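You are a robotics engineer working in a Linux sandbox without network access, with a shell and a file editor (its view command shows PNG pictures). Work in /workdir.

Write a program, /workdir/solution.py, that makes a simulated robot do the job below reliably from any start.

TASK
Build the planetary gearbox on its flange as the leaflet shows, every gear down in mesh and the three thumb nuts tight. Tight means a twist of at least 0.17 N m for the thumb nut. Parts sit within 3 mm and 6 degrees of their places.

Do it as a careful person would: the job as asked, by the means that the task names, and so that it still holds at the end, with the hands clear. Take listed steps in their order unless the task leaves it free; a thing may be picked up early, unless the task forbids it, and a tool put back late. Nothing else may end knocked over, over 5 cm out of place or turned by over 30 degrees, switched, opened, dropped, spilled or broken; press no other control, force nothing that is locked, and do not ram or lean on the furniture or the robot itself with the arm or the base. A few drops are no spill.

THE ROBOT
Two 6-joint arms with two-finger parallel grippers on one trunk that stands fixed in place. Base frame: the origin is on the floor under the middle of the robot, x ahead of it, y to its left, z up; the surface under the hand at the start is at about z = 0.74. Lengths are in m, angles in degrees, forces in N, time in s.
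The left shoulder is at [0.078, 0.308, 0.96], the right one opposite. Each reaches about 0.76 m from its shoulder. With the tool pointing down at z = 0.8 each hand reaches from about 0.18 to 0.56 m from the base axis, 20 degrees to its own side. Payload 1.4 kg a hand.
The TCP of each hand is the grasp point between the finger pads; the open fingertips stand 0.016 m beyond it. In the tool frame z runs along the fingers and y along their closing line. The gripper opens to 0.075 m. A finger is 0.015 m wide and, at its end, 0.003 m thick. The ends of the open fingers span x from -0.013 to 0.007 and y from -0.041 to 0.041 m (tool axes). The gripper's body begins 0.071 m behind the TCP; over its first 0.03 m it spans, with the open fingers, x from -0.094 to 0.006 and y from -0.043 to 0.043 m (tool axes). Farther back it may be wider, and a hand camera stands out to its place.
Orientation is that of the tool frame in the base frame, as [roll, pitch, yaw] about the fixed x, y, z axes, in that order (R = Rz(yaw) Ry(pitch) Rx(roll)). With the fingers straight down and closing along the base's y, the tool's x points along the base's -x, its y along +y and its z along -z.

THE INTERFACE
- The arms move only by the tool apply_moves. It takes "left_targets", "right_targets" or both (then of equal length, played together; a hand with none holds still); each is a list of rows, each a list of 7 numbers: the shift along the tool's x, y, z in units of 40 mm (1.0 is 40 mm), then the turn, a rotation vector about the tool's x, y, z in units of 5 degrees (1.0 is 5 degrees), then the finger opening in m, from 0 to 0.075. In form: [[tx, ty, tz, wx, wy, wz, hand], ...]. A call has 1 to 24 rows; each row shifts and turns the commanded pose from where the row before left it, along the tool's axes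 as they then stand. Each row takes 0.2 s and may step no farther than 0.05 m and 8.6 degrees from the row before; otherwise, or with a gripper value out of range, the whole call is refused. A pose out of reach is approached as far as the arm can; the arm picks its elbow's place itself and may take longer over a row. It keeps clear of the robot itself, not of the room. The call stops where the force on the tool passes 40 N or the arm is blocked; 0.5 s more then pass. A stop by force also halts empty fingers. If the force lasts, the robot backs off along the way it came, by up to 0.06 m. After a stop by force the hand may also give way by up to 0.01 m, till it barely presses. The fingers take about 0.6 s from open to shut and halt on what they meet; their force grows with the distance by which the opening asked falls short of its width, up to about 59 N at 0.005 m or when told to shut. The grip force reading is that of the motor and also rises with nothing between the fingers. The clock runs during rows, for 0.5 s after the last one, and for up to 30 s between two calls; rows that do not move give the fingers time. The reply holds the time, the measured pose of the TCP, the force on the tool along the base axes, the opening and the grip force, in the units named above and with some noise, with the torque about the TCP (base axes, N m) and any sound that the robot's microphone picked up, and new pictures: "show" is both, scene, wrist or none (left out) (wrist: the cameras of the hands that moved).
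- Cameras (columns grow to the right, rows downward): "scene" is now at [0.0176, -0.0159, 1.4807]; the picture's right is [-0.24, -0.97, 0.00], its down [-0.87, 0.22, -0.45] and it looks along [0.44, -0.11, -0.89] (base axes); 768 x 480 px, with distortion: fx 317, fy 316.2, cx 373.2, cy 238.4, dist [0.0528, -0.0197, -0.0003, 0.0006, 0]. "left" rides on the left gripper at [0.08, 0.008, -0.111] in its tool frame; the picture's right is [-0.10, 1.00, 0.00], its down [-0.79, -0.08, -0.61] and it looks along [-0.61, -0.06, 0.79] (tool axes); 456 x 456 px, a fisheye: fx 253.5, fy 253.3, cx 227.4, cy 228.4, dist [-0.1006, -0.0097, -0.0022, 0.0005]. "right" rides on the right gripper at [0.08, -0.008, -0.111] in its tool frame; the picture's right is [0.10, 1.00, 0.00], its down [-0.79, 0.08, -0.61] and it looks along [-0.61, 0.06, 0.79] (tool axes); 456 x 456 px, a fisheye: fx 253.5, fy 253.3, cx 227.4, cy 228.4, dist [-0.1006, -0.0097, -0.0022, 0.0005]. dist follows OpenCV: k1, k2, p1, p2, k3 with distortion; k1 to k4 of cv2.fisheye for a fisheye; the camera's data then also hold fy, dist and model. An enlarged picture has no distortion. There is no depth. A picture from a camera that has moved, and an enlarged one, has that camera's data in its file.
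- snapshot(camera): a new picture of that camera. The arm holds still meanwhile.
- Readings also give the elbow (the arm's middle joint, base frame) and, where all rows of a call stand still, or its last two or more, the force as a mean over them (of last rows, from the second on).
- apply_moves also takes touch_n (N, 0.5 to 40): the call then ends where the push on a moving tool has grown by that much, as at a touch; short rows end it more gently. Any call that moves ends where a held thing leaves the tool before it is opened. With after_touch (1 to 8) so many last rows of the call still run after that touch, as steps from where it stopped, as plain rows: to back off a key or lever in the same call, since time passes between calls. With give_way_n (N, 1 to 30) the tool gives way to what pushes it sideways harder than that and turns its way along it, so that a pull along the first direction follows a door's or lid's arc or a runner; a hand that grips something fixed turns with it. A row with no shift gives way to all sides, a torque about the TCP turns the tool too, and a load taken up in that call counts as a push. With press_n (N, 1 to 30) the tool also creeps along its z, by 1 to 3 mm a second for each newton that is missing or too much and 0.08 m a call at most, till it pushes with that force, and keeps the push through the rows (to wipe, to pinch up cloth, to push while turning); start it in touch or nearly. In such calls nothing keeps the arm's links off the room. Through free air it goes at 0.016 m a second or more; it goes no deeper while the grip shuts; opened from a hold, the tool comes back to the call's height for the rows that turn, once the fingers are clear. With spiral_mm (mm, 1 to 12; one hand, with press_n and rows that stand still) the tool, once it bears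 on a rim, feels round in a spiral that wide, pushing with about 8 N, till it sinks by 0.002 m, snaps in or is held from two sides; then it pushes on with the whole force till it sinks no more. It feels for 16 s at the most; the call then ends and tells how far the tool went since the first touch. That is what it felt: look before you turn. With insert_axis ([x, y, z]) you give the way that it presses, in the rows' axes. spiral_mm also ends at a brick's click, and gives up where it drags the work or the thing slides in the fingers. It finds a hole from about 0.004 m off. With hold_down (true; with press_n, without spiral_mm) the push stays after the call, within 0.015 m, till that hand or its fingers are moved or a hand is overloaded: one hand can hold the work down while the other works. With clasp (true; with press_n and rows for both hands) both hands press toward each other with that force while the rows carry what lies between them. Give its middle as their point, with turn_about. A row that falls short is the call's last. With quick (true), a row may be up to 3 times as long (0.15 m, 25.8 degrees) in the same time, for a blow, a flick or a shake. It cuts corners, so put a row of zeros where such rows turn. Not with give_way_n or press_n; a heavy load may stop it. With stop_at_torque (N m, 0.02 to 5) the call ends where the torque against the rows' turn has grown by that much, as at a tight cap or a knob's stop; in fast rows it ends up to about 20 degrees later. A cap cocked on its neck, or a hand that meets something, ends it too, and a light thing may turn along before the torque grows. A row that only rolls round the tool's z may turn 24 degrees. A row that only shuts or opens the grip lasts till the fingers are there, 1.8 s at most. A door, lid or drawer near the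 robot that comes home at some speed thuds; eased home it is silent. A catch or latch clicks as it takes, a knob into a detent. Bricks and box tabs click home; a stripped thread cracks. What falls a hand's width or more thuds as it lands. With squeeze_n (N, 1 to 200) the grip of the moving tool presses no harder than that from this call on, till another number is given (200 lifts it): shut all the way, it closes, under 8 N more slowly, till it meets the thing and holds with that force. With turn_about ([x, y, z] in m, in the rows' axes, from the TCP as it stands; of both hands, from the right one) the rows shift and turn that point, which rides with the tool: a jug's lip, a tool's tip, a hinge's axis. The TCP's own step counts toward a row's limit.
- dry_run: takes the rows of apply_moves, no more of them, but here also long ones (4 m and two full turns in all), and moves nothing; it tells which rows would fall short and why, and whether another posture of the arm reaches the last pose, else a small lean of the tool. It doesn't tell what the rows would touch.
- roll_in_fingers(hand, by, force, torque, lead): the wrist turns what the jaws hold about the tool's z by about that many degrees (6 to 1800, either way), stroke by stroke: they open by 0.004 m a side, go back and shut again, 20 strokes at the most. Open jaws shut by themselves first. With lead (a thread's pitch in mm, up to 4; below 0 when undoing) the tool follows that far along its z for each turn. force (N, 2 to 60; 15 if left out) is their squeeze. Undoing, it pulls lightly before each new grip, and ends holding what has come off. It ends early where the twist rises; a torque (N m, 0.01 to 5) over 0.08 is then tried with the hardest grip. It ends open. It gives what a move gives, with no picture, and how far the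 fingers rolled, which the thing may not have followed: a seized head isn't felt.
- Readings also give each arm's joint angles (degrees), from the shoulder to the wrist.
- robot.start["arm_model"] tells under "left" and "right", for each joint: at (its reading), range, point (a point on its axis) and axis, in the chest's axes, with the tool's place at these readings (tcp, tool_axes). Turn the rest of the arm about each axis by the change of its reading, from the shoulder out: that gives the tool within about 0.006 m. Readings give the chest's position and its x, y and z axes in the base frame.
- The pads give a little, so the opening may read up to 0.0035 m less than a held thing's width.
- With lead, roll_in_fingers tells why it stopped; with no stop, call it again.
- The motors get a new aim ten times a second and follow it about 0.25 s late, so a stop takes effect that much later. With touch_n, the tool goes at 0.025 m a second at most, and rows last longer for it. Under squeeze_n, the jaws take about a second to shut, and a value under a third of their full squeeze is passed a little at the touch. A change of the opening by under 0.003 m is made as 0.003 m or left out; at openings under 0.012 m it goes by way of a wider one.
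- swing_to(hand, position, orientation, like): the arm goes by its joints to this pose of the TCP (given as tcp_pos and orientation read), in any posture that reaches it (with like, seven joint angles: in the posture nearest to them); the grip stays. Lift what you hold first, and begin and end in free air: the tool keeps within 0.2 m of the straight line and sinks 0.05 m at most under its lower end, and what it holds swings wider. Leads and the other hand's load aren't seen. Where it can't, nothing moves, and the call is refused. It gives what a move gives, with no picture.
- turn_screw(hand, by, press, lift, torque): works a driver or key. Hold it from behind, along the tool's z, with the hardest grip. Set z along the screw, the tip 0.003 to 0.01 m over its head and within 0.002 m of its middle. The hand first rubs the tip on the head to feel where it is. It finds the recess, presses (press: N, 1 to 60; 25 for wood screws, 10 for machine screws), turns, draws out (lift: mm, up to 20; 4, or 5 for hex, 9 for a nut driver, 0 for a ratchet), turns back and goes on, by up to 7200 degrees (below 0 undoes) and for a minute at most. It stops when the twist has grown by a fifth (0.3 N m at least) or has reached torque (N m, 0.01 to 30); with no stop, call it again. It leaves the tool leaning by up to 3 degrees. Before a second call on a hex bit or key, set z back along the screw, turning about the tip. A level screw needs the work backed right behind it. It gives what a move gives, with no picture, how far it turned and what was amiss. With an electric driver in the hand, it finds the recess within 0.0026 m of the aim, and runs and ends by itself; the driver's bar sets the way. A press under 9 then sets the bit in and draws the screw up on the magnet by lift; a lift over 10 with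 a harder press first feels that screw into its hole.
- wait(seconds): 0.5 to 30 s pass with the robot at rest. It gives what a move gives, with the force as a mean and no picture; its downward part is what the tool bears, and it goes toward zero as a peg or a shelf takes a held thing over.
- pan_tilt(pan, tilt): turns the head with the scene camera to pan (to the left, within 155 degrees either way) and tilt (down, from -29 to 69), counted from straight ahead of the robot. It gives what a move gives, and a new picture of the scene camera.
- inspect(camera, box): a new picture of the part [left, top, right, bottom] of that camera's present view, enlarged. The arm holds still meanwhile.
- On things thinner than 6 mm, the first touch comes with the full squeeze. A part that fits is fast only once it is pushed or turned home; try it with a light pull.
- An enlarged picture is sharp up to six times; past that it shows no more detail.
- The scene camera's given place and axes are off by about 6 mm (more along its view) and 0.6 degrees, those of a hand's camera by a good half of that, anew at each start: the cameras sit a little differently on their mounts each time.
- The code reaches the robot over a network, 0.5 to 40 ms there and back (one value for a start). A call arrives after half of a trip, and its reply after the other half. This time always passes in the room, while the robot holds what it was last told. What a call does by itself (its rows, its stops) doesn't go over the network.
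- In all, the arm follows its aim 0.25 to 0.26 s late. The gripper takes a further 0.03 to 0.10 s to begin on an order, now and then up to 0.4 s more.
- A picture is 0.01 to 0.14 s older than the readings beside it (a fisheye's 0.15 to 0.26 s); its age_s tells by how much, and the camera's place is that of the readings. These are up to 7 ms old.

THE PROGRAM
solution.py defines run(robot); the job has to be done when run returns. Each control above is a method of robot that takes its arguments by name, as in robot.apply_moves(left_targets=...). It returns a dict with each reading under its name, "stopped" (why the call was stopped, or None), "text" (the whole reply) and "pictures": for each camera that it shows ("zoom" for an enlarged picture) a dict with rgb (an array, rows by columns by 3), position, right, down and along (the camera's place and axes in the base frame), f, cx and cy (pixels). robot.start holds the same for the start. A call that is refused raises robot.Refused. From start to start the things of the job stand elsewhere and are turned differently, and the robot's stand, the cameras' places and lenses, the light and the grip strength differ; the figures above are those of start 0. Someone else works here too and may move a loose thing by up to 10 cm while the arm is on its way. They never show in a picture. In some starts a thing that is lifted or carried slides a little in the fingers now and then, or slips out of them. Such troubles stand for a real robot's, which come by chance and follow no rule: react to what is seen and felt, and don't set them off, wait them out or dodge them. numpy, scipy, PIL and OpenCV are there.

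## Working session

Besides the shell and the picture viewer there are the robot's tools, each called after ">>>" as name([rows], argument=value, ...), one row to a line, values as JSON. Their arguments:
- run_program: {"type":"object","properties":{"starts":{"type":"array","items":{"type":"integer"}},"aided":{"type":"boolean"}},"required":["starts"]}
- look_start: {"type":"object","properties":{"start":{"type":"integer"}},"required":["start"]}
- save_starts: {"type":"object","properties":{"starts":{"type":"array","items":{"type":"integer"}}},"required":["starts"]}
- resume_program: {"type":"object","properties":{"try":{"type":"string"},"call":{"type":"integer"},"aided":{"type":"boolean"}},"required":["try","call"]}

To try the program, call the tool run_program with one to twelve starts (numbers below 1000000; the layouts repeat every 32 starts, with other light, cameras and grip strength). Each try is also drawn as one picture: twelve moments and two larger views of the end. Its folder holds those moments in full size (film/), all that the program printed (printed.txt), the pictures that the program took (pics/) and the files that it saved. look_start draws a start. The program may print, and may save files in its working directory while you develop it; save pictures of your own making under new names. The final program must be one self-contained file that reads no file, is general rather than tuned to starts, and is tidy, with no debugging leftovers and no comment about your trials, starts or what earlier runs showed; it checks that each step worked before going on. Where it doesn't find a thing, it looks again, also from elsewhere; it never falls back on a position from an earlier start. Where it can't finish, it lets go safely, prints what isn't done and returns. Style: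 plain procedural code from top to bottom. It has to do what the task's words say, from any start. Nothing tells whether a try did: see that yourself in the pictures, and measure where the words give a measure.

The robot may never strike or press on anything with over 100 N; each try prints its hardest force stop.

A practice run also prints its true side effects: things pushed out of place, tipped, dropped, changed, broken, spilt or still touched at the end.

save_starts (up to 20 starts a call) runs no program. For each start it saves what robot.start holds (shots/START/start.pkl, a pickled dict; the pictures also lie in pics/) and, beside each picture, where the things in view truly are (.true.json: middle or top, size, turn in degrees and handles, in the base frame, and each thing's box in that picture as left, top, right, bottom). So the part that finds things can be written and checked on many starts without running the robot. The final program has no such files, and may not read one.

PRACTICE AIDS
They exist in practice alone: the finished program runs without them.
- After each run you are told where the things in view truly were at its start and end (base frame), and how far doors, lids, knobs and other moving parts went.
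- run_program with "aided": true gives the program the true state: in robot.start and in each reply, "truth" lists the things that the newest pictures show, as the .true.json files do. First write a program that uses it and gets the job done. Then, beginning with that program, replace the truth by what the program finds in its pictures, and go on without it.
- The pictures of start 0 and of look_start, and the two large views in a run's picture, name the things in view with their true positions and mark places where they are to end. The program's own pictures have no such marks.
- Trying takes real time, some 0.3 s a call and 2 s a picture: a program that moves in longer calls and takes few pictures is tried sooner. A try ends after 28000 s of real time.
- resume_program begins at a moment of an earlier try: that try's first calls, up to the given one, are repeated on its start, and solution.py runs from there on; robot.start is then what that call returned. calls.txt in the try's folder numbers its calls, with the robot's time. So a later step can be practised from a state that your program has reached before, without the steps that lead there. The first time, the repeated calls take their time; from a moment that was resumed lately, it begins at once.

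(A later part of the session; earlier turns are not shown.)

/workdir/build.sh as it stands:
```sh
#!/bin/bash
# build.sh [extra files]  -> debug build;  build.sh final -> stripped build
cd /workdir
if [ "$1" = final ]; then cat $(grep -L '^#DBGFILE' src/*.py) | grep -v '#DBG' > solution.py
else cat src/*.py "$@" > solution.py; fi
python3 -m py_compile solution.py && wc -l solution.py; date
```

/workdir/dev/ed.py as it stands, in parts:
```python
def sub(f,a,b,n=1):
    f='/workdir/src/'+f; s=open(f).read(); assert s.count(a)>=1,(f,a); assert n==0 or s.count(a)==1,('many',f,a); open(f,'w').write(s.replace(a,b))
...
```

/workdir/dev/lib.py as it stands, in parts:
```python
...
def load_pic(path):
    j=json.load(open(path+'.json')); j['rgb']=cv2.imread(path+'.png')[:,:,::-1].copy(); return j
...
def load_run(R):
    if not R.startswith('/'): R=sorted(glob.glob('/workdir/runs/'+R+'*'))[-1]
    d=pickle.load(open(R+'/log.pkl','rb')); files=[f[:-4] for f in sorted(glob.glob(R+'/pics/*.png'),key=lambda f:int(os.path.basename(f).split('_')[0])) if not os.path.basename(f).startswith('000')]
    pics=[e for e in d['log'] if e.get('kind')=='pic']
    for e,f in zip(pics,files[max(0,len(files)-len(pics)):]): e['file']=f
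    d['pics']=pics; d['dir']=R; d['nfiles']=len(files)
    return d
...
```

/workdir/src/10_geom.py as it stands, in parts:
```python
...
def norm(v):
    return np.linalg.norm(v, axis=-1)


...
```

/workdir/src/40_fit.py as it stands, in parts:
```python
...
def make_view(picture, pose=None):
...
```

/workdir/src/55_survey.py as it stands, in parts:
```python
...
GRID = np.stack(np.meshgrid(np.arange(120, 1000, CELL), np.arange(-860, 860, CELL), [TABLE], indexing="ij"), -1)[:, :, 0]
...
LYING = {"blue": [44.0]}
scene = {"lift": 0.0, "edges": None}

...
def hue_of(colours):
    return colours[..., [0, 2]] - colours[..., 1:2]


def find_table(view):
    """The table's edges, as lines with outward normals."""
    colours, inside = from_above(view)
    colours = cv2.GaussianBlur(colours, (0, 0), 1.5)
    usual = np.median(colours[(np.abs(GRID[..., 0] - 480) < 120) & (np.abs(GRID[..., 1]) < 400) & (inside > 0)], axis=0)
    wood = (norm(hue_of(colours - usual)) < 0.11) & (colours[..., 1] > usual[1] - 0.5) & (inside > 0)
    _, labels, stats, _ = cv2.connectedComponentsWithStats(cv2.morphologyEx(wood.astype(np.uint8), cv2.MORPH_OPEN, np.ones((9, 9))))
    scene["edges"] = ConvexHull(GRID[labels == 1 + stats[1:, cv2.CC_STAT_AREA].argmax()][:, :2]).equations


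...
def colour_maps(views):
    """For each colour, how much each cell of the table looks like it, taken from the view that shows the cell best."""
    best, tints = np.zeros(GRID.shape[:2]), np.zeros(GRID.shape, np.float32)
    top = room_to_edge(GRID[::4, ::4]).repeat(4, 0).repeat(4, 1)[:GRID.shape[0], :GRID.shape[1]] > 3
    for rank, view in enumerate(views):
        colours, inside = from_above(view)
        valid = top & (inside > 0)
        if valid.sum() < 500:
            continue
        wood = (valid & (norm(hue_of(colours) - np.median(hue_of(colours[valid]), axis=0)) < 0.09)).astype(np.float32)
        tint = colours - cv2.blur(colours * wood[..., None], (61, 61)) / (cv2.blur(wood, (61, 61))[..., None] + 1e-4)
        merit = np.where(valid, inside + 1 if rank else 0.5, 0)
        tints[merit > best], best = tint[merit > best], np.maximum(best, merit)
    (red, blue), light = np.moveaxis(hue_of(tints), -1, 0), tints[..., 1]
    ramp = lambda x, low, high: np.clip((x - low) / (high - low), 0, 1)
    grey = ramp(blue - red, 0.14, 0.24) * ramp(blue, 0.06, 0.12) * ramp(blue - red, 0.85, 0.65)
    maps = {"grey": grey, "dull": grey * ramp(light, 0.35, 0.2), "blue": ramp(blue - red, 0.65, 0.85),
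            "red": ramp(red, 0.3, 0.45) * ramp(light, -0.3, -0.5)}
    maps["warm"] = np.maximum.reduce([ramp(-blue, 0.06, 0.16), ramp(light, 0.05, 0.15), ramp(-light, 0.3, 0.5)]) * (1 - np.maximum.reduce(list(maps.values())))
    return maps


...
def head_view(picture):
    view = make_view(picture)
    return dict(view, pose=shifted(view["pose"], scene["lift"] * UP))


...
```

```bash
cd /workdir && cat src/80_build.py src/90_run.py dev/main.py dev/short.py dev/nut1.py dev/t_survey.py dev/lib.py /tmp/a.py
```

```text
# ---------------------------------------------------------------- building the gearbox

STEPS = ["bush", "blue", "ring"] + ["planet"] * 3 + ["orange", "ring"] + ["planet"] * 3 + ["red", "cover"] + ["nut"] * 3
STAGE_HEIGHT = 26.0
# Heights of a part's underside above the table: at home in the first stage, and where it first meets what it goes on.
HOME = {"bush": 10.4, "blue": 6.0, "ring": 20.0, "planet": 36.0, "orange": 38.0, "red": 62.0, "cover": 72.0, "nut": 87.0}
DEPTH = {"bush": 9.6, "blue": 22.0, "planet": 16.0, "orange": 16.0, "red": 18.0}
TURNS_FREELY = ("bush", "blue", "nut")
ORANGE_TEETH = 15 * DEG


def top_carrier():
    carriers = the("blue", "stack") + the("orange", "stack")
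    return carriers[-1] if carriers else None


def meshed_planet(carrier, ring, third):
    """The pose of a planet on one of a carrier's pins with its teeth in the gaps of a ring's."""
    way, gap = yaw_of(carrier) + third, yaw_of(ring)
    return frame(apply(carrier, polar(PIN_RADIUS, third)) * [1, 1, 0] + (ring[2, 3] + HOME["planet"] - HOME["ring"]) * UP, turn((0, 0, 3 * gap - 2 * way)))


def seats_for(kind):
    """All poses in which the next part of this kind is at home, and how far above them it first meets the work."""
    F, rings = the("flange")[0]["T"], the("ring", "stack")
    centre = shifted(F, HOME[kind] * UP)
    if kind == "planet":
        taken_pins = [planet["third"] for planet in the("planet", "stack") if planet["carrier"] is top_carrier()]
        homes = [meshed_planet(top_carrier()["T"], rings[-1]["T"], third) for third in THIRDS if third not in taken_pins]
    elif kind in ("orange", "red"):
        teeth = 4 * yaw_of(top_carrier()["T"]) - 3 * yaw_of(rings[-1]["T"]) + 15 * DEG - ORANGE_TEETH * (kind == "orange")
        homes = [upright(*top_carrier()["T"][:2, 3], centre[2, 3], teeth)]
    elif kind == "nut":
        studs = [centre @ frame(polar(STUD_RADIUS, third)) for third in THIRDS]
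        homes = [S for S in studs if all(norm((S - nut["T"])[:2, 3]) > 20 for nut in the("nut", "stack"))]
    elif kind == "blue":
        homes = [upright(*the("bush")[0]["T"][:2, 3], centre[2, 3])]
    else:
        homes = [shifted(centre, STAGE_HEIGHT * len(rings) * (kind == "ring") * UP)]
    step = 10 if kind in TURNS_FREELY else 120 if kind in ("ring", "cover") else 30
    seats = [S @ upright(yaw=yaw * DEG) for S in homes for yaw in range(0, 360, step)]
    return seats, DEPTH.get(kind, TABLE + STUD_TOP - seats[0][2, 3])


def nearest_seat(kind, T):
    seats, depth = seats_for(kind)
    S = min(seats, key=lambda S: norm((S - T)[:2, 3]) + abs(wrap(yaw_of(S) - yaw_of(T))) / DEG / 10)
    return (upright(*S[:3, 3], yaw_of(T)) if kind in TURNS_FREELY else S), depth


def see_work(arm, view=None):
    """Measures the flange and how the top carrier stands. Returns the view, and what takes the model's frame to the hand's."""
    flange = the("flange")[0]
    view = locate(arm, flange, 4 if arm["landmark"] is flange else 10, view) or locate(arm, flange, 30)
    if view is None:
        raise RuntimeError("the flange is not where it was")
    local = view["seen at"] @ inverse(flange["T"])
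    carrier = top_carrier()
    if carrier and not the("cover", "stack"):
        planets = [planet for planet in the("planet", "stack") if planet["carrier"] is carrier]
        others = [(SHAPES[thing["kind"]], local @ thing["T"]) for thing in [flange] + stack() if not any(thing is own for own in [carrier] + planets)]
        group = [(SHAPES[carrier["kind"]], np.eye(4))] + [(HUB, inverse(carrier["T"]) @ planet["T"]) for planet in planets]
        fit, support, _ = search([view], group, spun(local @ carrier["T"], 24 * DEG, 2 * DEG), disc_of_shifts(1, 0.7), 0.8, allowed(0.5, 0.3, 0.4, 1.5), others, 2)
        trace("   carrier", support, difference(inverse(local) @ fit, carrier["T"]) / SC)  #DBG
        trace_fit(view, group, fit, others, support)  #DBG
        if support > 0.4:
            fit = inverse(local) @ fit
            carrier["T"] = upright(*fit[:2, 3], carrier["T"][2, 3], yaw_of(fit))
            for planet in planets:
                planet["T"] = meshed_planet(carrier["T"], the("ring", "stack")[-1]["T"], planet["third"])
    return view, local


def aim_at_seat(arm, near):
    """Looks at the work and the held part. Returns the tool's pose with that part at home, the seat, and its depth."""
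    thing = arm["held"]
    check_hold(arm)
    local = see_work(arm)[1]
    S, depth = nearest_seat(thing["kind"], near)
    return local @ S @ inverse(arm["hold"]), S, depth


def over_work(arm, T):
    """The pose T raised till the hand and its load clear the studs, and drawn in if the arm can't get that high."""
    lift = max(0, STUD_TOP + 16 - lowest(T, arm["width"], load_boxes(arm))) * UP
    for inward in range(0, 100, 10):
        U = shifted(T, lift - polar(inward, bearing(arm, T[:3, 3])))
        if reachable(arm, U) is not None:
            return U
    raise RuntimeError("the work is out of reach")


def line_up(arm, S, offset):
    """Brings the held part just over its seat, so that turning the shoulder alone takes it in. Returns as aim_at_seat."""
    T, S, depth = aim_at_seat(arm, S)
    underside = arm["hold"][:3, 3]
    for _ in range(4):
        entry = shifted(T, depth * UP + offset)
        q = joints_for(arm, entry, arm["now"])
        if q is None:
            raise RuntimeError("the work is out of reach")
        hover = true_pose(arm, q - np.eye(6)[1] * 5.5 / distance_from(arm, entry[:3, 3]))
        miss = difference(hover, tool_now(arm))
        if norm(miss[:2]) > 3 or abs(miss[2]) > 3 or norm(miss[3:]) > 2 * DEG:
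            if miss[2] < -25:
                go_straight(arm, shifted(hover, -miss[2] * 0.8 * UP), 8, hold=0)
            if not go_straight(arm, hover, 7):
                raise RuntimeError("the hand could not get down to the work")
            relax(arm)
            T, S, depth = aim_at_seat(arm, S)
        elif settle(arm, entry, underside, allowed(0.45, 0.45, 0.9, 0.45 if arm["held"]["kind"] in ("ring", "cover") else 1.5), 1) > 2:
            T, S, depth = aim_at_seat(arm, S)
        else:
            break
    return T, S, depth


def dip(arm, T):
    """Turns the shoulder alone till the tool would be as low as T."""
    drop = (tool_now(arm)[2, 3] - T[2, 3]) / -jacobian(arm, arm["now"])[2, 1]
    aims = [leading_aim(arm, arm["now"] + np.eye(6)[1] * drop * share, np.eye(6)[1]) for share in (0.2, 0.5, 0.8, 1, 1, 1)]
    if send(arm, aims):
        raise RuntimeError("the hand was stopped on its way down")


def fit_in(arm, S):
    """Puts the held part on its seat and lets go."""
    kind = arm["held"]["kind"]
    travel(arm, over_work(arm, S @ inverse(arm["hold"])))
    for offset in [np.zeros(3)] * 2 + [polar(0.8, way * DEG) for way in (0, 180, 90, 270)]:
        T, S, depth = line_up(arm, S, offset)
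        dip(arm, shifted(T, (depth - 3) * UP))
        trace("   dipped", float(tool_now(arm)[2, 3] - T[2, 3] - depth), difference(tool_now(arm) @ arm["hold"], T @ arm["hold"]) / SC)  #DBG
        left = lower(arm, T, 7 if depth < 25 else 12, (0.5 if kind in ("ring", "cover") else 2.5) * DEG, depth)
        trace("FIT", kind, "left", float(left), "of", float(depth))  #DBG
        if left < 2.5:
            break
        relax(arm)
        go_straight(arm, shifted(T, (depth + 6) * UP), 6)
        relax(arm)
    else:
        raise RuntimeError(f"the {kind} would not go in")
    relax(arm)
    thing = let_go(arm, "stack", 3.5)
    thing["T"] = S
    if kind == "planet":
        thing["carrier"] = top_carrier()
        thing["third"] = min(THIRDS, key=lambda third: norm((apply(top_carrier()["T"], polar(PIN_RADIUS, third)) - S[:3, 3])[:2]))
    things[:] = [other for other in things if other is not thing] + [thing]
    go_straight(arm, shifted(T, 8 * UP), 5, hold=0)
    go_straight(arm, over_work(arm, T), 10)
    relax(arm)
    return thing


def check_seated(arm, thing):
    """Measures how high a part that was just built in sits above its seat."""
    view, local = see_work(arm)
    kind = thing["kind"]
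    others = [(SHAPES[other["kind"]], local @ other["T"]) for other in the("flange") + stack() if other is not thing]
    poses = spun(local @ thing["T"], {"blue": 20, "orange": 16, "planet": 10, "red": 15}.get(kind, 0) * DEG, 4 * DEG)
    T, support, _ = search([view], group_of(thing), poses, np.outer(np.arange(-3, 20.0), UP), 1.0, allowed(0.4, 5, 1.5, 3), others)
    off = difference(inverse(local) @ T, thing["T"])
    trace("SEATED", kind, "sup", support, off / SC)  #DBG
    trace_fit(view, group_of(thing), T, others, support, "seated")  #DBG
    thing["T"] = nudged(thing["T"], off * [1, 1, 0, 0, 0, kind in PERIOD])
    return off[2]


def plan_building(kind, candidates, hands=HANDS):
    seats, depth = seats_for(kind)
    for thing in candidates:
        leans = (0,) if kind == "nut" else BUILDING_LEANS if tilt_of(thing["T"]) < 15 * DEG else (-16, -8) + BUILDING_LEANS
        plan = plan_transfer(thing, [(0, S) for S in seats], leans, True, hands, depth + 14)
        if plan:
            return (thing, *plan)
    return None


def build_next():
    """Does one piece of the next step: builds its part in, or else moves it to where that can be done."""
    kind = STEPS[len(stack())]
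    candidates = sorted(the(kind, "table"), key=lambda thing: min(distance_from(arm, thing["T"][:3, 3]) for arm in builders({"kind": kind})))
    if not candidates:
        raise RuntimeError(f"no {kind} was found")
    plan = plan_building(kind, candidates)
    if plan:
        thing, arm, G, _ = plan
        look_first(arm, thing, G)
        plan = plan_building(kind, [thing], [arm["hand"]])
        candidates = [thing]
    if not plan:
        return shift_thing(candidates[0])
    thing, arm, G, S = plan
    trace("BUILD", len(stack()), kind, arm["hand"], thing["T"][:2, 3], "lean", tilt_of(G @ frame(R=POINTING_DOWN)) / DEG, "twist", wrap(heading_of(S @ G) - bearing(arm, S[:3, 3])) / DEG)  #DBG
    take(arm, thing, G)
    if kind == "nut":
        return screw_on(arm, S)
    check_seated(arm, fit_in(arm, S))


# ---------------------------------------------------------------- the job

def survey(robot):
    for arm in arms.values():
        park(arm)
    for pan, tilt in ((0, 58), (12, 52), (-12, 64)):
        if read_survey(survey_views(robot, pan, tilt)) and not any(missing(kind) for kind in GRIP):
            break
    trace("SURVEY missing", {kind: missing(kind) for kind in COUNT if missing(kind)})  #DBG


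def calibrate(arm):
    """Learns how the camera sits on the hand, then the arm's errors from looking at the flange from several sides."""
    flange = the("flange")[0]
    middle = middle_of(flange)
    way = bearing(arm, middle)
    for aside in (0, 20, -20):
        travel(arm, tool_pose(out_from(arm, 330, arm["side"] * aside * DEG, 930), 0))
        if calibrate_mount(arm):
            break
    for heading, lean, height, back in ((0, 10, 905, 60), (0, 38, 900, 60), (65, 0, 890, 70), (0, 0, 890, 80), (-65, 0, 890, 70), (-20, 22, 920, 90)):
        for inward in range(0, 300, 20):
            p = middle - polar(back, way + heading * DEG) - polar(inward, way)
            T = tool_pose((p[0], p[1], height), way + heading * DEG, lean * DEG)
            if reachable(arm, T) is not None and clearance(T, OPEN, obstacles()) > 30:
                travel(arm, T, OPEN)
                locate(arm, flange)
                break


def prepare_work_spot():
    """Does one piece of bringing the flange to where it can be built on. Returns whether it is there."""
    flange = the("flange")[0]
    if work["spot"] is None:
        work["spot"] = choose_work_spot()
        trace("SPOT", work["spot"])  #DBG
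    if norm(work["spot"] - flange["T"][:3, 3]) < 30:
        work["spot"] = flange["T"][:3, 3].copy()
        return True
    loose, hinders = in_the_way([work["spot"]])
    for thing, hinder in zip(loose, hinders[0]):
        if hinder:
            shift_thing(thing)
            return False
    draw_flange()
    return False


def do_job(robot):
    while len(stack()) < len(STEPS):
        checkpoint(robot)  #DBG
        if prepare_work_spot():
            build_next()


def begin(robot):
    for hand in HANDS:
        set_up_arm(robot, hand)
        regain_aim(arms[hand])
    survey(robot)
    for arm in arms.values():
        calibrate(arm)
def run(robot):
    robot = Counting(robot)
    try:
        if "STATE" in globals():
            robot.calls = STATE_CALL
            restore(robot, STATE)
        else:
            begin(robot)
        globals().get("experiment", do_job)(robot)
    except Exception:
        trace(traceback.format_exc()); print(traceback.format_exc()[-700:])
    finally:
        trace_end(robot)
STEPS[:] = ["ring", "ring", "cover", "nut", "nut", "nut"]


def turned_about(T, p, angle, drop=0.0):
    return shifted(frame(p) @ upright(yaw=angle) @ frame(-p) @ T, -drop * UP)


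def stroke(arm, T, p, angle, drop, free=False):
    q, path = arm["now"], []
    for share in eased(int(abs(angle) / (7.5 * DEG))):
        q = joints_for(arm, turned_about(T, p, angle * share, drop * share), q)
        path.append(q)
    drive(arm, path, free=free)
    U = turned_about(T, p, angle, drop)
    trace("   stroke", angle / DEG, difference(tool_now(arm), U) / SC, "lead", (arm["aim"] - arm["now"]) / DEG, "M", arm["moment"], "F", arm["force"], "w", arm["width"])
    return U


def see_nut(arm, thing):
    view, local = see_work(arm)
    view = look(arm, middle_of(thing), 24)
    others = [(SHAPES[other["kind"]], local @ other["T"]) for other in the("flange") + stack() if other is not thing]
    T, support, _ = search([view], group_of(thing), [local @ thing["T"]], np.outer(np.arange(-18, 5.0), UP), 1.0, allowed(0.3, 5, 1.5, 3), others)
    T = inverse(local) @ T
    trace("NUT height", float(T[2, 3] - TABLE), "sup", support, difference(T, thing["T"]) / SC, "truth", [t["centre"] for t in CUR["truth"] or [] if t["name"] == "thumb nut"])
    trace_fit(view, group_of(thing), local @ T, others, support, "nut")
    thing["T"] = shifted(thing["T"], (T[2, 3] - thing["T"][2, 3]) * UP)


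def screw_on(arm, S):
    robot = arm["robot"]
    S = turned_about(S, S[:3, 3], bearing(arm, S[:3, 3]) + 80 * DEG - heading_of(S @ inverse(arm["hold"])))
    travel(arm, over_work(arm, shifted(S, 16 * UP) @ inverse(arm["hold"])))
    T, S, depth = line_up(arm, S, np.zeros(3))
    checkpoint(robot)
    dip(arm, shifted(T, (depth - 3) * UP))
    trace("   dipped", float(tool_now(arm)[2, 3] - T[2, 3] - depth), difference(tool_now(arm) @ arm["hold"], T @ arm["hold"]) / SC)
    left = lower(arm, T, 4)
    trace("NUT left", float(left))
    p = (T @ arm["hold"])[:3, 3]
    look(arm, p + 20 * UP, 24)
    U = stroke(arm, shifted(T, (left - 2) * UP), p, -160 * DEG, 0.5)
    look(arm, p + 20 * UP, 24)
    relax(arm)
    left = tool_now(arm)[2, 3] - T[2, 3]
    trace("NUT left", float(left))
    thing = let_go(arm, "stack", 5)
    thing["T"] = shifted(S, left * UP)
    see_nut(arm, thing)
    for k in range(2):
        U = stroke(arm, frame((U[0, 3], U[1, 3], T[2, 3] + left), U[:3, :3]), p, 160 * DEG, 0, True)
        set_grip(arm, 0)
        U = stroke(arm, U, p, -160 * DEG, 0.5)
        set_grip(arm, 34)
        see_nut(arm, thing)
    U = stroke(arm, U, p, 80 * DEG, 0, True)
    for k in range(7):
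        go_straight(arm, frame((U[0, 3], U[1, 3], T[2, 3] + thing["T"][2, 3] - S[2, 3]), U[:3, :3]), 5)
        relax(arm)
        reply = robot.roll_in_fingers(hand=arm["hand"], by=360 if k == 0 else 1440, force=15, torque=0.25, lead=0.8)
        trace("ROLL", reply["text"].replace("\n", " | "), {k: v for k, v in reply.items() if not k.startswith(("left", "right", "text", "truth", "chest"))})
        take_readings(arm, reply)
        arm["grip"] = arm["width"]
        regain_aim(arm)
        trace("   at", difference(tool_now(arm), U) / SC)
        see_nut(arm, thing)
        if thing["T"][2, 3] - S[2, 3] < 0.7:
            break
    rise(arm, 40)
    raise RuntimeError("end of experiment")
exec(open('/workdir/dev/lib.py').read())
import time
ims=[]
for R in sys.argv[1:]:
  for D in sorted(glob.glob('/workdir/runs/'+R+'*')):
    if not os.path.exists(D+'/log.pkl'): continue
    d=load_run(D); things.clear(); TXT.clear(); scene.update(lift=0.,edges=None); t0=time.time()
    views=[make_view(load_pic(e['file'])) for e in d['pics'][:7]]
    find_table(views[0]); ok=read_survey(views)
    err=[]
    for t in d['pics'][0]['truth'] or []:
        k=KEY[t['name']]; c=np.array(t['centre'])*1000
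        if the(k): err.append(min((middle_of(x)[:2]-c[:2] for x in the(k)),key=norm))
    err=np.array(err or [[0,0]])
    print(D[14:],ok,'%.0fs'%(time.time()-t0),'missing',{k:missing(k) for k in COUNT if missing(k)},'lift %.1f'%scene['lift'],'err',err.mean(0),'spread %.1f'%norm(err-err.mean(0)).max())
    print('    ',' '.join(' '.join(l.split()[3:]) for l in TXT).replace('0.','.'))
    im=overlay(views[0],[([(SHAPES[x['kind']],I4)],x['T']) for x in things],k=2)
    for p in GRID[::2,::2][np.abs(room_to_edge(GRID[::2,::2]))<1.5]: cv2.circle(im,tuple((project(views[0],p)*2).astype(int).tolist()),1,(0,0,255))
    ims.append(cv2.resize(im[100:720,160:1400],None,fx=.52,fy=.52,interpolation=cv2.INTER_AREA))
grid(ims[:9],3,'/tmp/p.png')
import glob,json,pickle,sys,os
for _f in sorted(glob.glob('/workdir/src/*.py')): exec(compile(open(_f).read(),_f,'exec'))
exec(open('/workdir/dev/plot.py').read())
np.set_printoptions(precision=2,suppress=True,linewidth=200)
def load_pic(path):
    j=json.load(open(path+'.json')); j['rgb']=cv2.imread(path+'.png')[:,:,::-1].copy(); return j
def overlay(view,items,k=2,crop=None,others=()):
    im=cv2.resize(view['image'][:,:,::-1].clip(0,255).astype(np.uint8),None,fx=k,fy=k,interpolation=cv2.INTER_CUBIC); allp=[]
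    for n,(g,T) in enumerate(items):
        P,D=visible_edges(view,g,T,others)
        if not len(P): continue
        px=project(view,apply(T,P)); allp.append(px)
        for u in px: cv2.circle(im,(int(((u[0]+.5)*k-.5)*8),int(((u[1]+.5)*k-.5)*8)),7,[(0,255,0),(255,0,255),(255,255,0),(0,0,255)][n%4],-1,cv2.LINE_AA,3)
    if crop and allp:
        a=np.vstack(allp)*k; c=(a.min(0)+a.max(0))/2; w=(a.max(0)-a.min(0)).max()*.58
        im=cv2.warpAffine(im,np.array([[1,0,w-c[0]],[0,1,w-c[1]]])*crop/(2*w),(crop,crop),flags=cv2.INTER_AREA)
    return im
KEY={'gearbox flange':'flange','bronze bush':'bush','blue output carrier':'blue','orange sun carrier':'orange','ring gear':'ring','planet gear':'planet','red sun gear':'red','gearbox cover':'cover','thumb nut':'nut','carrier holder':'holder'}
I4=np.eye(4)
def load_run(R):
    if not R.startswith('/'): R=sorted(glob.glob('/workdir/runs/'+R+'*'))[-1]
    d=pickle.load(open(R+'/log.pkl','rb')); files=[f[:-4] for f in sorted(glob.glob(R+'/pics/*.png'),key=lambda f:int(os.path.basename(f).split('_')[0])) if not os.path.basename(f).startswith('000')]
    pics=[e for e in d['log'] if e.get('kind')=='pic']
    for e,f in zip(pics,files[max(0,len(files)-len(pics)):]): e['file']=f
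    d['pics']=pics; d['dir']=R; d['nfiles']=len(files)
    return d
class FakeRobot:
    def __init__(s,start): s.start=start
def truthT(t): return upright(t['centre'][0]*1000,t['centre'][1]*1000,740,t['yaw']*DEG)
SH=dict(SHAPES); SH[HUB['kind']]=HUB
def fit_view(d,f):
    e=[p for p in d['pics'] if p['n']==f['n']][0]; v=make_view(load_pic(e['file']),f['pose']); h=e['camera']
    v['blockers']=[((SHAPES[k] if k else gripper_shape(round(e['width'][h]))),T,0.9) for k,T in f['blockers']]
    return v,[(SH[k],T) for k,T in f['group']],[(SH[k],T) for k,T in f['others']]
def fits_of(d,kind=None,note=None):
    cam={p['n']:p['camera'] for p in d['pics']}
    return [f for f in d['log'] if f.get('kind')=='fit' and cam.get(f['n'],'scene')!='scene' and kind in (None,f['group'][0][0]) and note in (None,f['note'])]
exec(open('/workdir/dev/lib.py').read())
d=load_run('014_start0')
views=[head_view(load_pic(e['file'])) for e in d['pics'][:7]]
find_table(views[0]); maps=colour_maps(views); print(np.array(spots_for('flange',maps,views[0]['pose'][:3,3]))[:,:2].T)
print(read_survey(views), {k:missing(k) for k in COUNT if missing(k)}); print('\n'.join(TXT))
```

```bash
cd /workdir && cat dev/plot.py; cat > /tmp/a.py <<'E'
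exec(open('/workdir/dev/lib.py').read())
d=load_run('014_start0')
views=[head_view(load_pic(e['file'])) for e in d['pics'][:7]]
find_table(views[0]); maps=colour_maps(views)
ims=[cv2.resize(views[0]['image'][:,:,::-1].astype(np.uint8),(860,440))]
for k in ('grey','warm'):
    ims.append(cv2.cvtColor((maps[k][::-1,::-1]*255).astype(np.uint8),cv2.COLOR_GRAY2BGR))
ims.append(cv2.resize(views[5]['image'][:,:,::-1].astype(np.uint8),(860,440)))
cv2.imwrite('/tmp/p.png',np.vstack([np.hstack(ims[:2]),np.hstack(ims[2:])]))
E
python3 /tmp/a.py
```

```text
import numpy as np, cv2
COL=[(200,0,0),(0,0,220),(0,150,0),(200,0,200),(0,160,200),(100,100,0),(0,0,0)]
def panel(series,title='',w=420,h=300,line=True):
    im=np.full((h,w,3),255,np.uint8)
    X=np.concatenate([s[0] for s in series]);Y=np.concatenate([s[1] for s in series])
    x0,x1,y0,y1=X.min(),X.max(),Y.min(),Y.max()
    x1+=1e-9;y1+=1e-9
    f=lambda x,y:(int(45+(x-x0)/(x1-x0)*(w-55)),int(h-22-(y-y0)/(y1-y0)*(h-45)))
    def ticks(a,b):
        st=10**np.floor(np.log10((b-a)/2.5)); st*= 5 if (b-a)/st>15 else 2 if (b-a)/st>8 else 1
        return np.arange(np.ceil(a/st)*st,b,st)
    for t in ticks(x0,x1): cv2.line(im,f(t,y0),f(t,y1),(225,225,225)); cv2.putText(im,f'{t:.3g}',(f(t,y0)[0]-8,h-6),0,.35,(0,0,0))
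    for t in ticks(y0,y1): cv2.line(im,f(x0,t),f(x1,t),(225,225,225)); cv2.putText(im,f'{t:.3g}',(2,f(x0,t)[1]+4),0,.35,(0,0,0))
    for k,s in enumerate(series):
        P=[f(a,b) for a,b in zip(s[0],s[1])]
        for i,p in enumerate(P):
            cv2.circle(im,p,2,COL[k%7],-1)
            if i and line: cv2.line(im,P[i-1],p,COL[k%7],1,cv2.LINE_AA)
    cv2.putText(im,title,(50,14),0,.45,(0,0,0))
    return im
def grid(ims,n,path):
    h=max(i.shape[0] for i in ims); w=max(i.shape[1] for i in ims)
    ims=[cv2.copyMakeBorder(i,0,h-i.shape[0],0,w-i.shape[1],cv2.BORDER_CONSTANT) for i in ims]
    while len(ims)%n: ims.append(np.zeros_like(ims[0]))
    cv2.imwrite(path,np.vstack([np.hstack(ims[i:i+n]) for i in range(0,len(ims),n)]))
```

View /tmp/p.png

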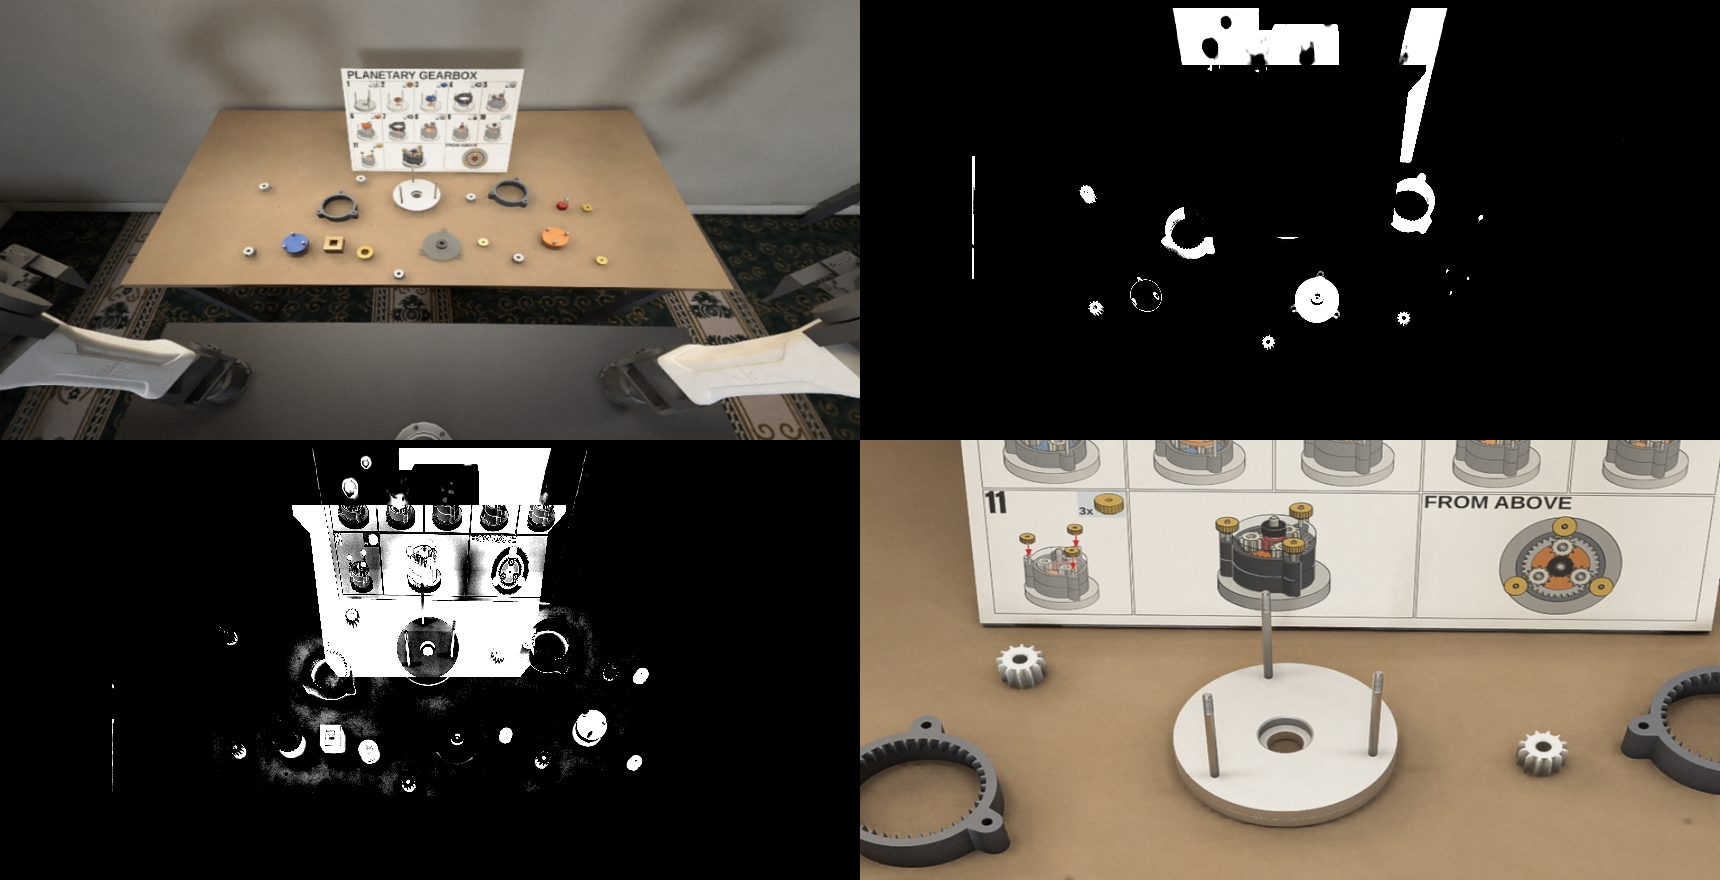

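```bash
cd /workdir && cat dev/ed.py && python3 - <<'E'
exec(open('dev/ed.py').read())
sub('55_survey','''    scene["edges"] = ConvexHull(GRID[labels == 1 + stats[1:, cv2.CC_STAT_AREA].argmax()][:, :2]).equations
''','''    scene["bare"] = labels == 1 + stats[1:, cv2.CC_STAT_AREA].argmax()
    scene["edges"] = ConvexHull(GRID[scene["bare"]][:, :2]).equations
''')
sub('55_survey','''        if valid.sum() < 500:
            continue
        wood = (valid & (norm(hue_of(colours) - np.median(hue_of(colours[valid]), axis=0)) < 0.09)).astype(np.float32)
''','''        if (valid & scene["bare"]).sum() < 500:
            continue
        wood = (valid & (norm(hue_of(colours) - np.median(hue_of(colours[valid & scene["bare"]]), axis=0)) < 0.09)).astype(np.float32)
''')
sub('55_survey','scene = {"lift": 0.0, "edges": None}','scene = {"lift": 0.0, "edges": None, "bare": None}')
E
python3 dev/t_survey.py 014 009 012 010 | grep -v '^   '
```

```text
def sub(f,a,b,n=1):
    f='/workdir/src/'+f; s=open(f).read(); assert s.count(a)>=1,(f,a); assert n==0 or s.count(a)==1,('many',f,a); open(f,'w').write(s.replace(a,b))
def cut(f,a,b,new):
    f='/workdir/src/'+f; s=open(f).read(); i=s.index(a); j=s.index(b,i+1) if b else len(s); open(f,'w').write(s[:i]+new+s[j:])
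014_start0 False 2s missing {'flange': 1, 'bush': 1, 'blue': 1, 'orange': 1, 'ring': 2, 'planet': 6, 'red': 1, 'cover': 1, 'nut': 3, 'holder': 1, 'leaflet': 1} lift 0.0 err [0. 0.] spread 0.0
014_start1 True 5s missing {} lift -7.2 err [ -4.37 -17.06] spread 7.1
009_start0 False 0s missing {'flange': 1, 'bush': 1, 'blue': 1, 'orange': 1, 'ring': 2, 'planet': 6, 'red': 1, 'cover': 1, 'nut': 3, 'holder': 1, 'leaflet': 1} lift 0.0 err [0. 0.] spread 0.0
009_start2 False 0s missing {'flange': 1, 'bush': 1, 'blue': 1, 'orange': 1, 'ring': 2, 'planet': 6, 'red': 1, 'cover': 1, 'nut': 3, 'holder': 1, 'leaflet': 1} lift 0.0 err [0. 0.] spread 0.0
009_start33 False 1s missing {'flange': 1, 'bush': 1, 'blue': 1, 'orange': 1, 'ring': 2, 'planet': 6, 'red': 1, 'cover': 1, 'nut': 3, 'holder': 1, 'leaflet': 1} lift 0.0 err [0. 0.] spread 0.0
009_start37 False 1s missing {'flange': 1, 'bush': 1, 'blue': 1, 'orange': 1, 'ring': 2, 'planet': 6, 'red': 1, 'cover': 1, 'nut': 3, 'holder': 1, 'leaflet': 1} lift 0.0 err [0. 0.] spread 0.0
009_start41 False 0s missing {'flange': 1, 'bush': 1, 'blue': 1, 'orange': 1, 'ring': 2, 'planet': 6, 'red': 1, 'cover': 1, 'nut': 3, 'holder': 1, 'leaflet': 1} lift 0.0 err [0. 0.] spread 0.0
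009_start8 False 1s missing {'flange': 1, 'bush': 1, 'blue': 1, 'orange': 1, 'ring': 2, 'planet': 6, 'red': 1, 'cover': 1, 'nut': 3, 'holder': 1, 'leaflet': 1} lift 0.0 err [0. 0.] spread 0.0
012_start3 True 5s missing {} lift 14.7 err [-2.79 -1.63] spread 6.9Traceback (most recent call last):
  File "<stdin>", line 2, in <module>
  File "<string>", line 2, in sub
FileNotFoundError: [Errno 2] No such file or directory: '/workdir/src/55_survey'
```

```bash
cd /workdir && cat > dev/ed.py <<'E'
import glob as _g
def _f(f): return _g.glob('/workdir/src/'+f+'*')[0]
def sub(f,a,b,n=1):
    f=_f(f); s=open(f).read(); assert s.count(a)>=1,(f,a); assert n==0 or s.count(a)==1,('many',f,a); open(f,'w').write(s.replace(a,b))
def cut(f,a,b,new):
    f=_f(f); s=open(f).read(); i=s.index(a); j=s.index(b,i+1) if b else len(s); open(f,'w').write(s[:i]+new+s[j:])
E
python3 - <<'E'
exec(open('dev/ed.py').read())
sub('55_survey','''    scene["edges"] = ConvexHull(GRID[labels == 1 + stats[1:, cv2.CC_STAT_AREA].argmax()][:, :2]).equations
''','''    scene["bare"] = labels == 1 + stats[1:, cv2.CC_STAT_AREA].argmax()
    scene["edges"] = ConvexHull(GRID[scene["bare"]][:, :2]).equations
''')
sub('55_survey','''        if valid.sum() < 500:
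            continue
        wood = (valid & (norm(hue_of(colours) - np.median(hue_of(colours[valid]), axis=0)) < 0.09)).astype(np.float32)
''','''        if (valid & scene["bare"]).sum() < 500:
            continue
        wood = (valid & (norm(hue_of(colours) - np.median(hue_of(colours[valid & scene["bare"]]), axis=0)) < 0.09)).astype(np.float32)
''')
sub('55_survey','scene = {"lift": 0.0, "edges": None}','scene = {"lift": 0.0, "edges": None, "bare": None}')
E
python3 dev/t_survey.py 014 009 012 010 | grep -v '^   ' | cut -c1-200
```

```text
014_start0 True 5s missing {} lift -0.0 err [ -0.89 -14.42] spread 8.6
014_start1 True 5s missing {} lift -7.2 err [ -4.37 -17.06] spread 7.1
009_start0 False 0s missing {'flange': 1, 'bush': 1, 'blue': 1, 'orange': 1, 'ring': 2, 'planet': 6, 'red': 1, 'cover': 1, 'nut': 3, 'holder': 1, 'leaflet': 1} lift 0.0 err [0. 0.] spread 0.0
009_start2 False 0s missing {'flange': 1, 'bush': 1, 'blue': 1, 'orange': 1, 'ring': 2, 'planet': 6, 'red': 1, 'cover': 1, 'nut': 3, 'holder': 1, 'leaflet': 1} lift 0.0 err [0. 0.] spread 0.0
009_start33 False 1s missing {'flange': 1, 'bush': 1, 'blue': 1, 'orange': 1, 'ring': 2, 'planet': 6, 'red': 1, 'cover': 1, 'nut': 3, 'holder': 1, 'leaflet': 1} lift 0.0 err [0. 0.] spread 0.0
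009_start37 False 1s missing {'flange': 1, 'bush': 1, 'blue': 1, 'orange': 1, 'ring': 2, 'planet': 6, 'red': 1, 'cover': 1, 'nut': 3, 'holder': 1, 'leaflet': 1} lift 0.0 err [0. 0.] spread 0.0
009_start41 False 0s missing {'flange': 1, 'bush': 1, 'blue': 1, 'orange': 1, 'ring': 2, 'planet': 6, 'red': 1, 'cover': 1, 'nut': 3, 'holder': 1, 'leaflet': 1} lift 0.0 err [0. 0.] spread 0.0
009_start8 False 1s missing {'flange': 1, 'bush': 1, 'blue': 1, 'orange': 1, 'ring': 2, 'planet': 6, 'red': 1, 'cover': 1, 'nut': 3, 'holder': 1, 'leaflet': 1} lift 0.0 err [0. 0.] spread 0.0
012_start3 True 5s missing {} lift 14.7 err [-2.79 -1.63] spread 6.9
```

```bash
cd /workdir && ls runs/009_start0/pics | head -30; python3 - <<'E'
exec(open('/workdir/dev/lib.py').read())
d=load_run('009_start0'); print(len(d['pics']),d['nfiles'],[ (e['camera'],os.path.basename(e['file'])) for e in d['pics'][:9]])
E
```

```text
000_left.json
000_left.png
000_right.json
000_right.png
000_scene.json
000_scene.png
011_scene.json
011_scene.png
012_zoom.json
012_zoom.png
013_zoom.json
013_zoom.png
014_zoom.json
014_zoom.png
015_zoom.json
015_zoom.png
016_zoom.json
016_zoom.png
017_zoom.json
017_zoom.png
022_zoom.json
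022_zoom.png
7 8 [('scene', '012_zoom'), ('scene', '013_zoom'), ('scene', '014_zoom'), ('scene', '015_zoom'), ('scene', '016_zoom'), ('scene', '017_zoom'), ('scene', '022_zoom')]
```

```bash
cd /workdir && python3 - <<'E'
s=open('dev/t_survey.py').read()
s=s.replace("views=[make_view(load_pic(e['file'])) for e in d['pics'][:7]]","views=[make_view(load_pic(f[:-4])) for f in sorted(glob.glob(D+'/pics/*.png'),key=lambda f:int(os.path.basename(f).split('_')[0]))[3:10]]")
open('dev/t_survey.py','w').write(s)
E
python3 dev/t_survey.py 014 009 012 | grep -v '^   ' | cut -c1-200; ./build.sh dev/short.py dev/nut1.py dev/main.py
```

```text
014_start0 True 5s missing {} lift -0.0 err [ -0.89 -14.42] spread 8.6
014_start1 True 5s missing {} lift -7.2 err [ -4.37 -17.06] spread 7.1
009_start0 True 5s missing {} lift 0.1 err [ -0.86 -14.38] spread 8.6
009_start2 True 5s missing {} lift -9.1 err [0.61 2.09] spread 6.9
009_start33 True 5s missing {} lift 0.8 err [-2.34  5.12] spread 7.3
009_start37 True 5s missing {} lift 1.2 err [10.17  2.69] spread 7.5
009_start41 True 5s missing {} lift 12.9 err [4.83 8.22] spread 6.8
009_start8 True 4s missing {} lift -0.8 err [3.28 1.58] spread 8.8
012_start3 True 5s missing {} lift 14.7 err [-2.79 -1.63] spread 6.9
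2041 solution.py
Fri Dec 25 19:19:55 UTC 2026
```

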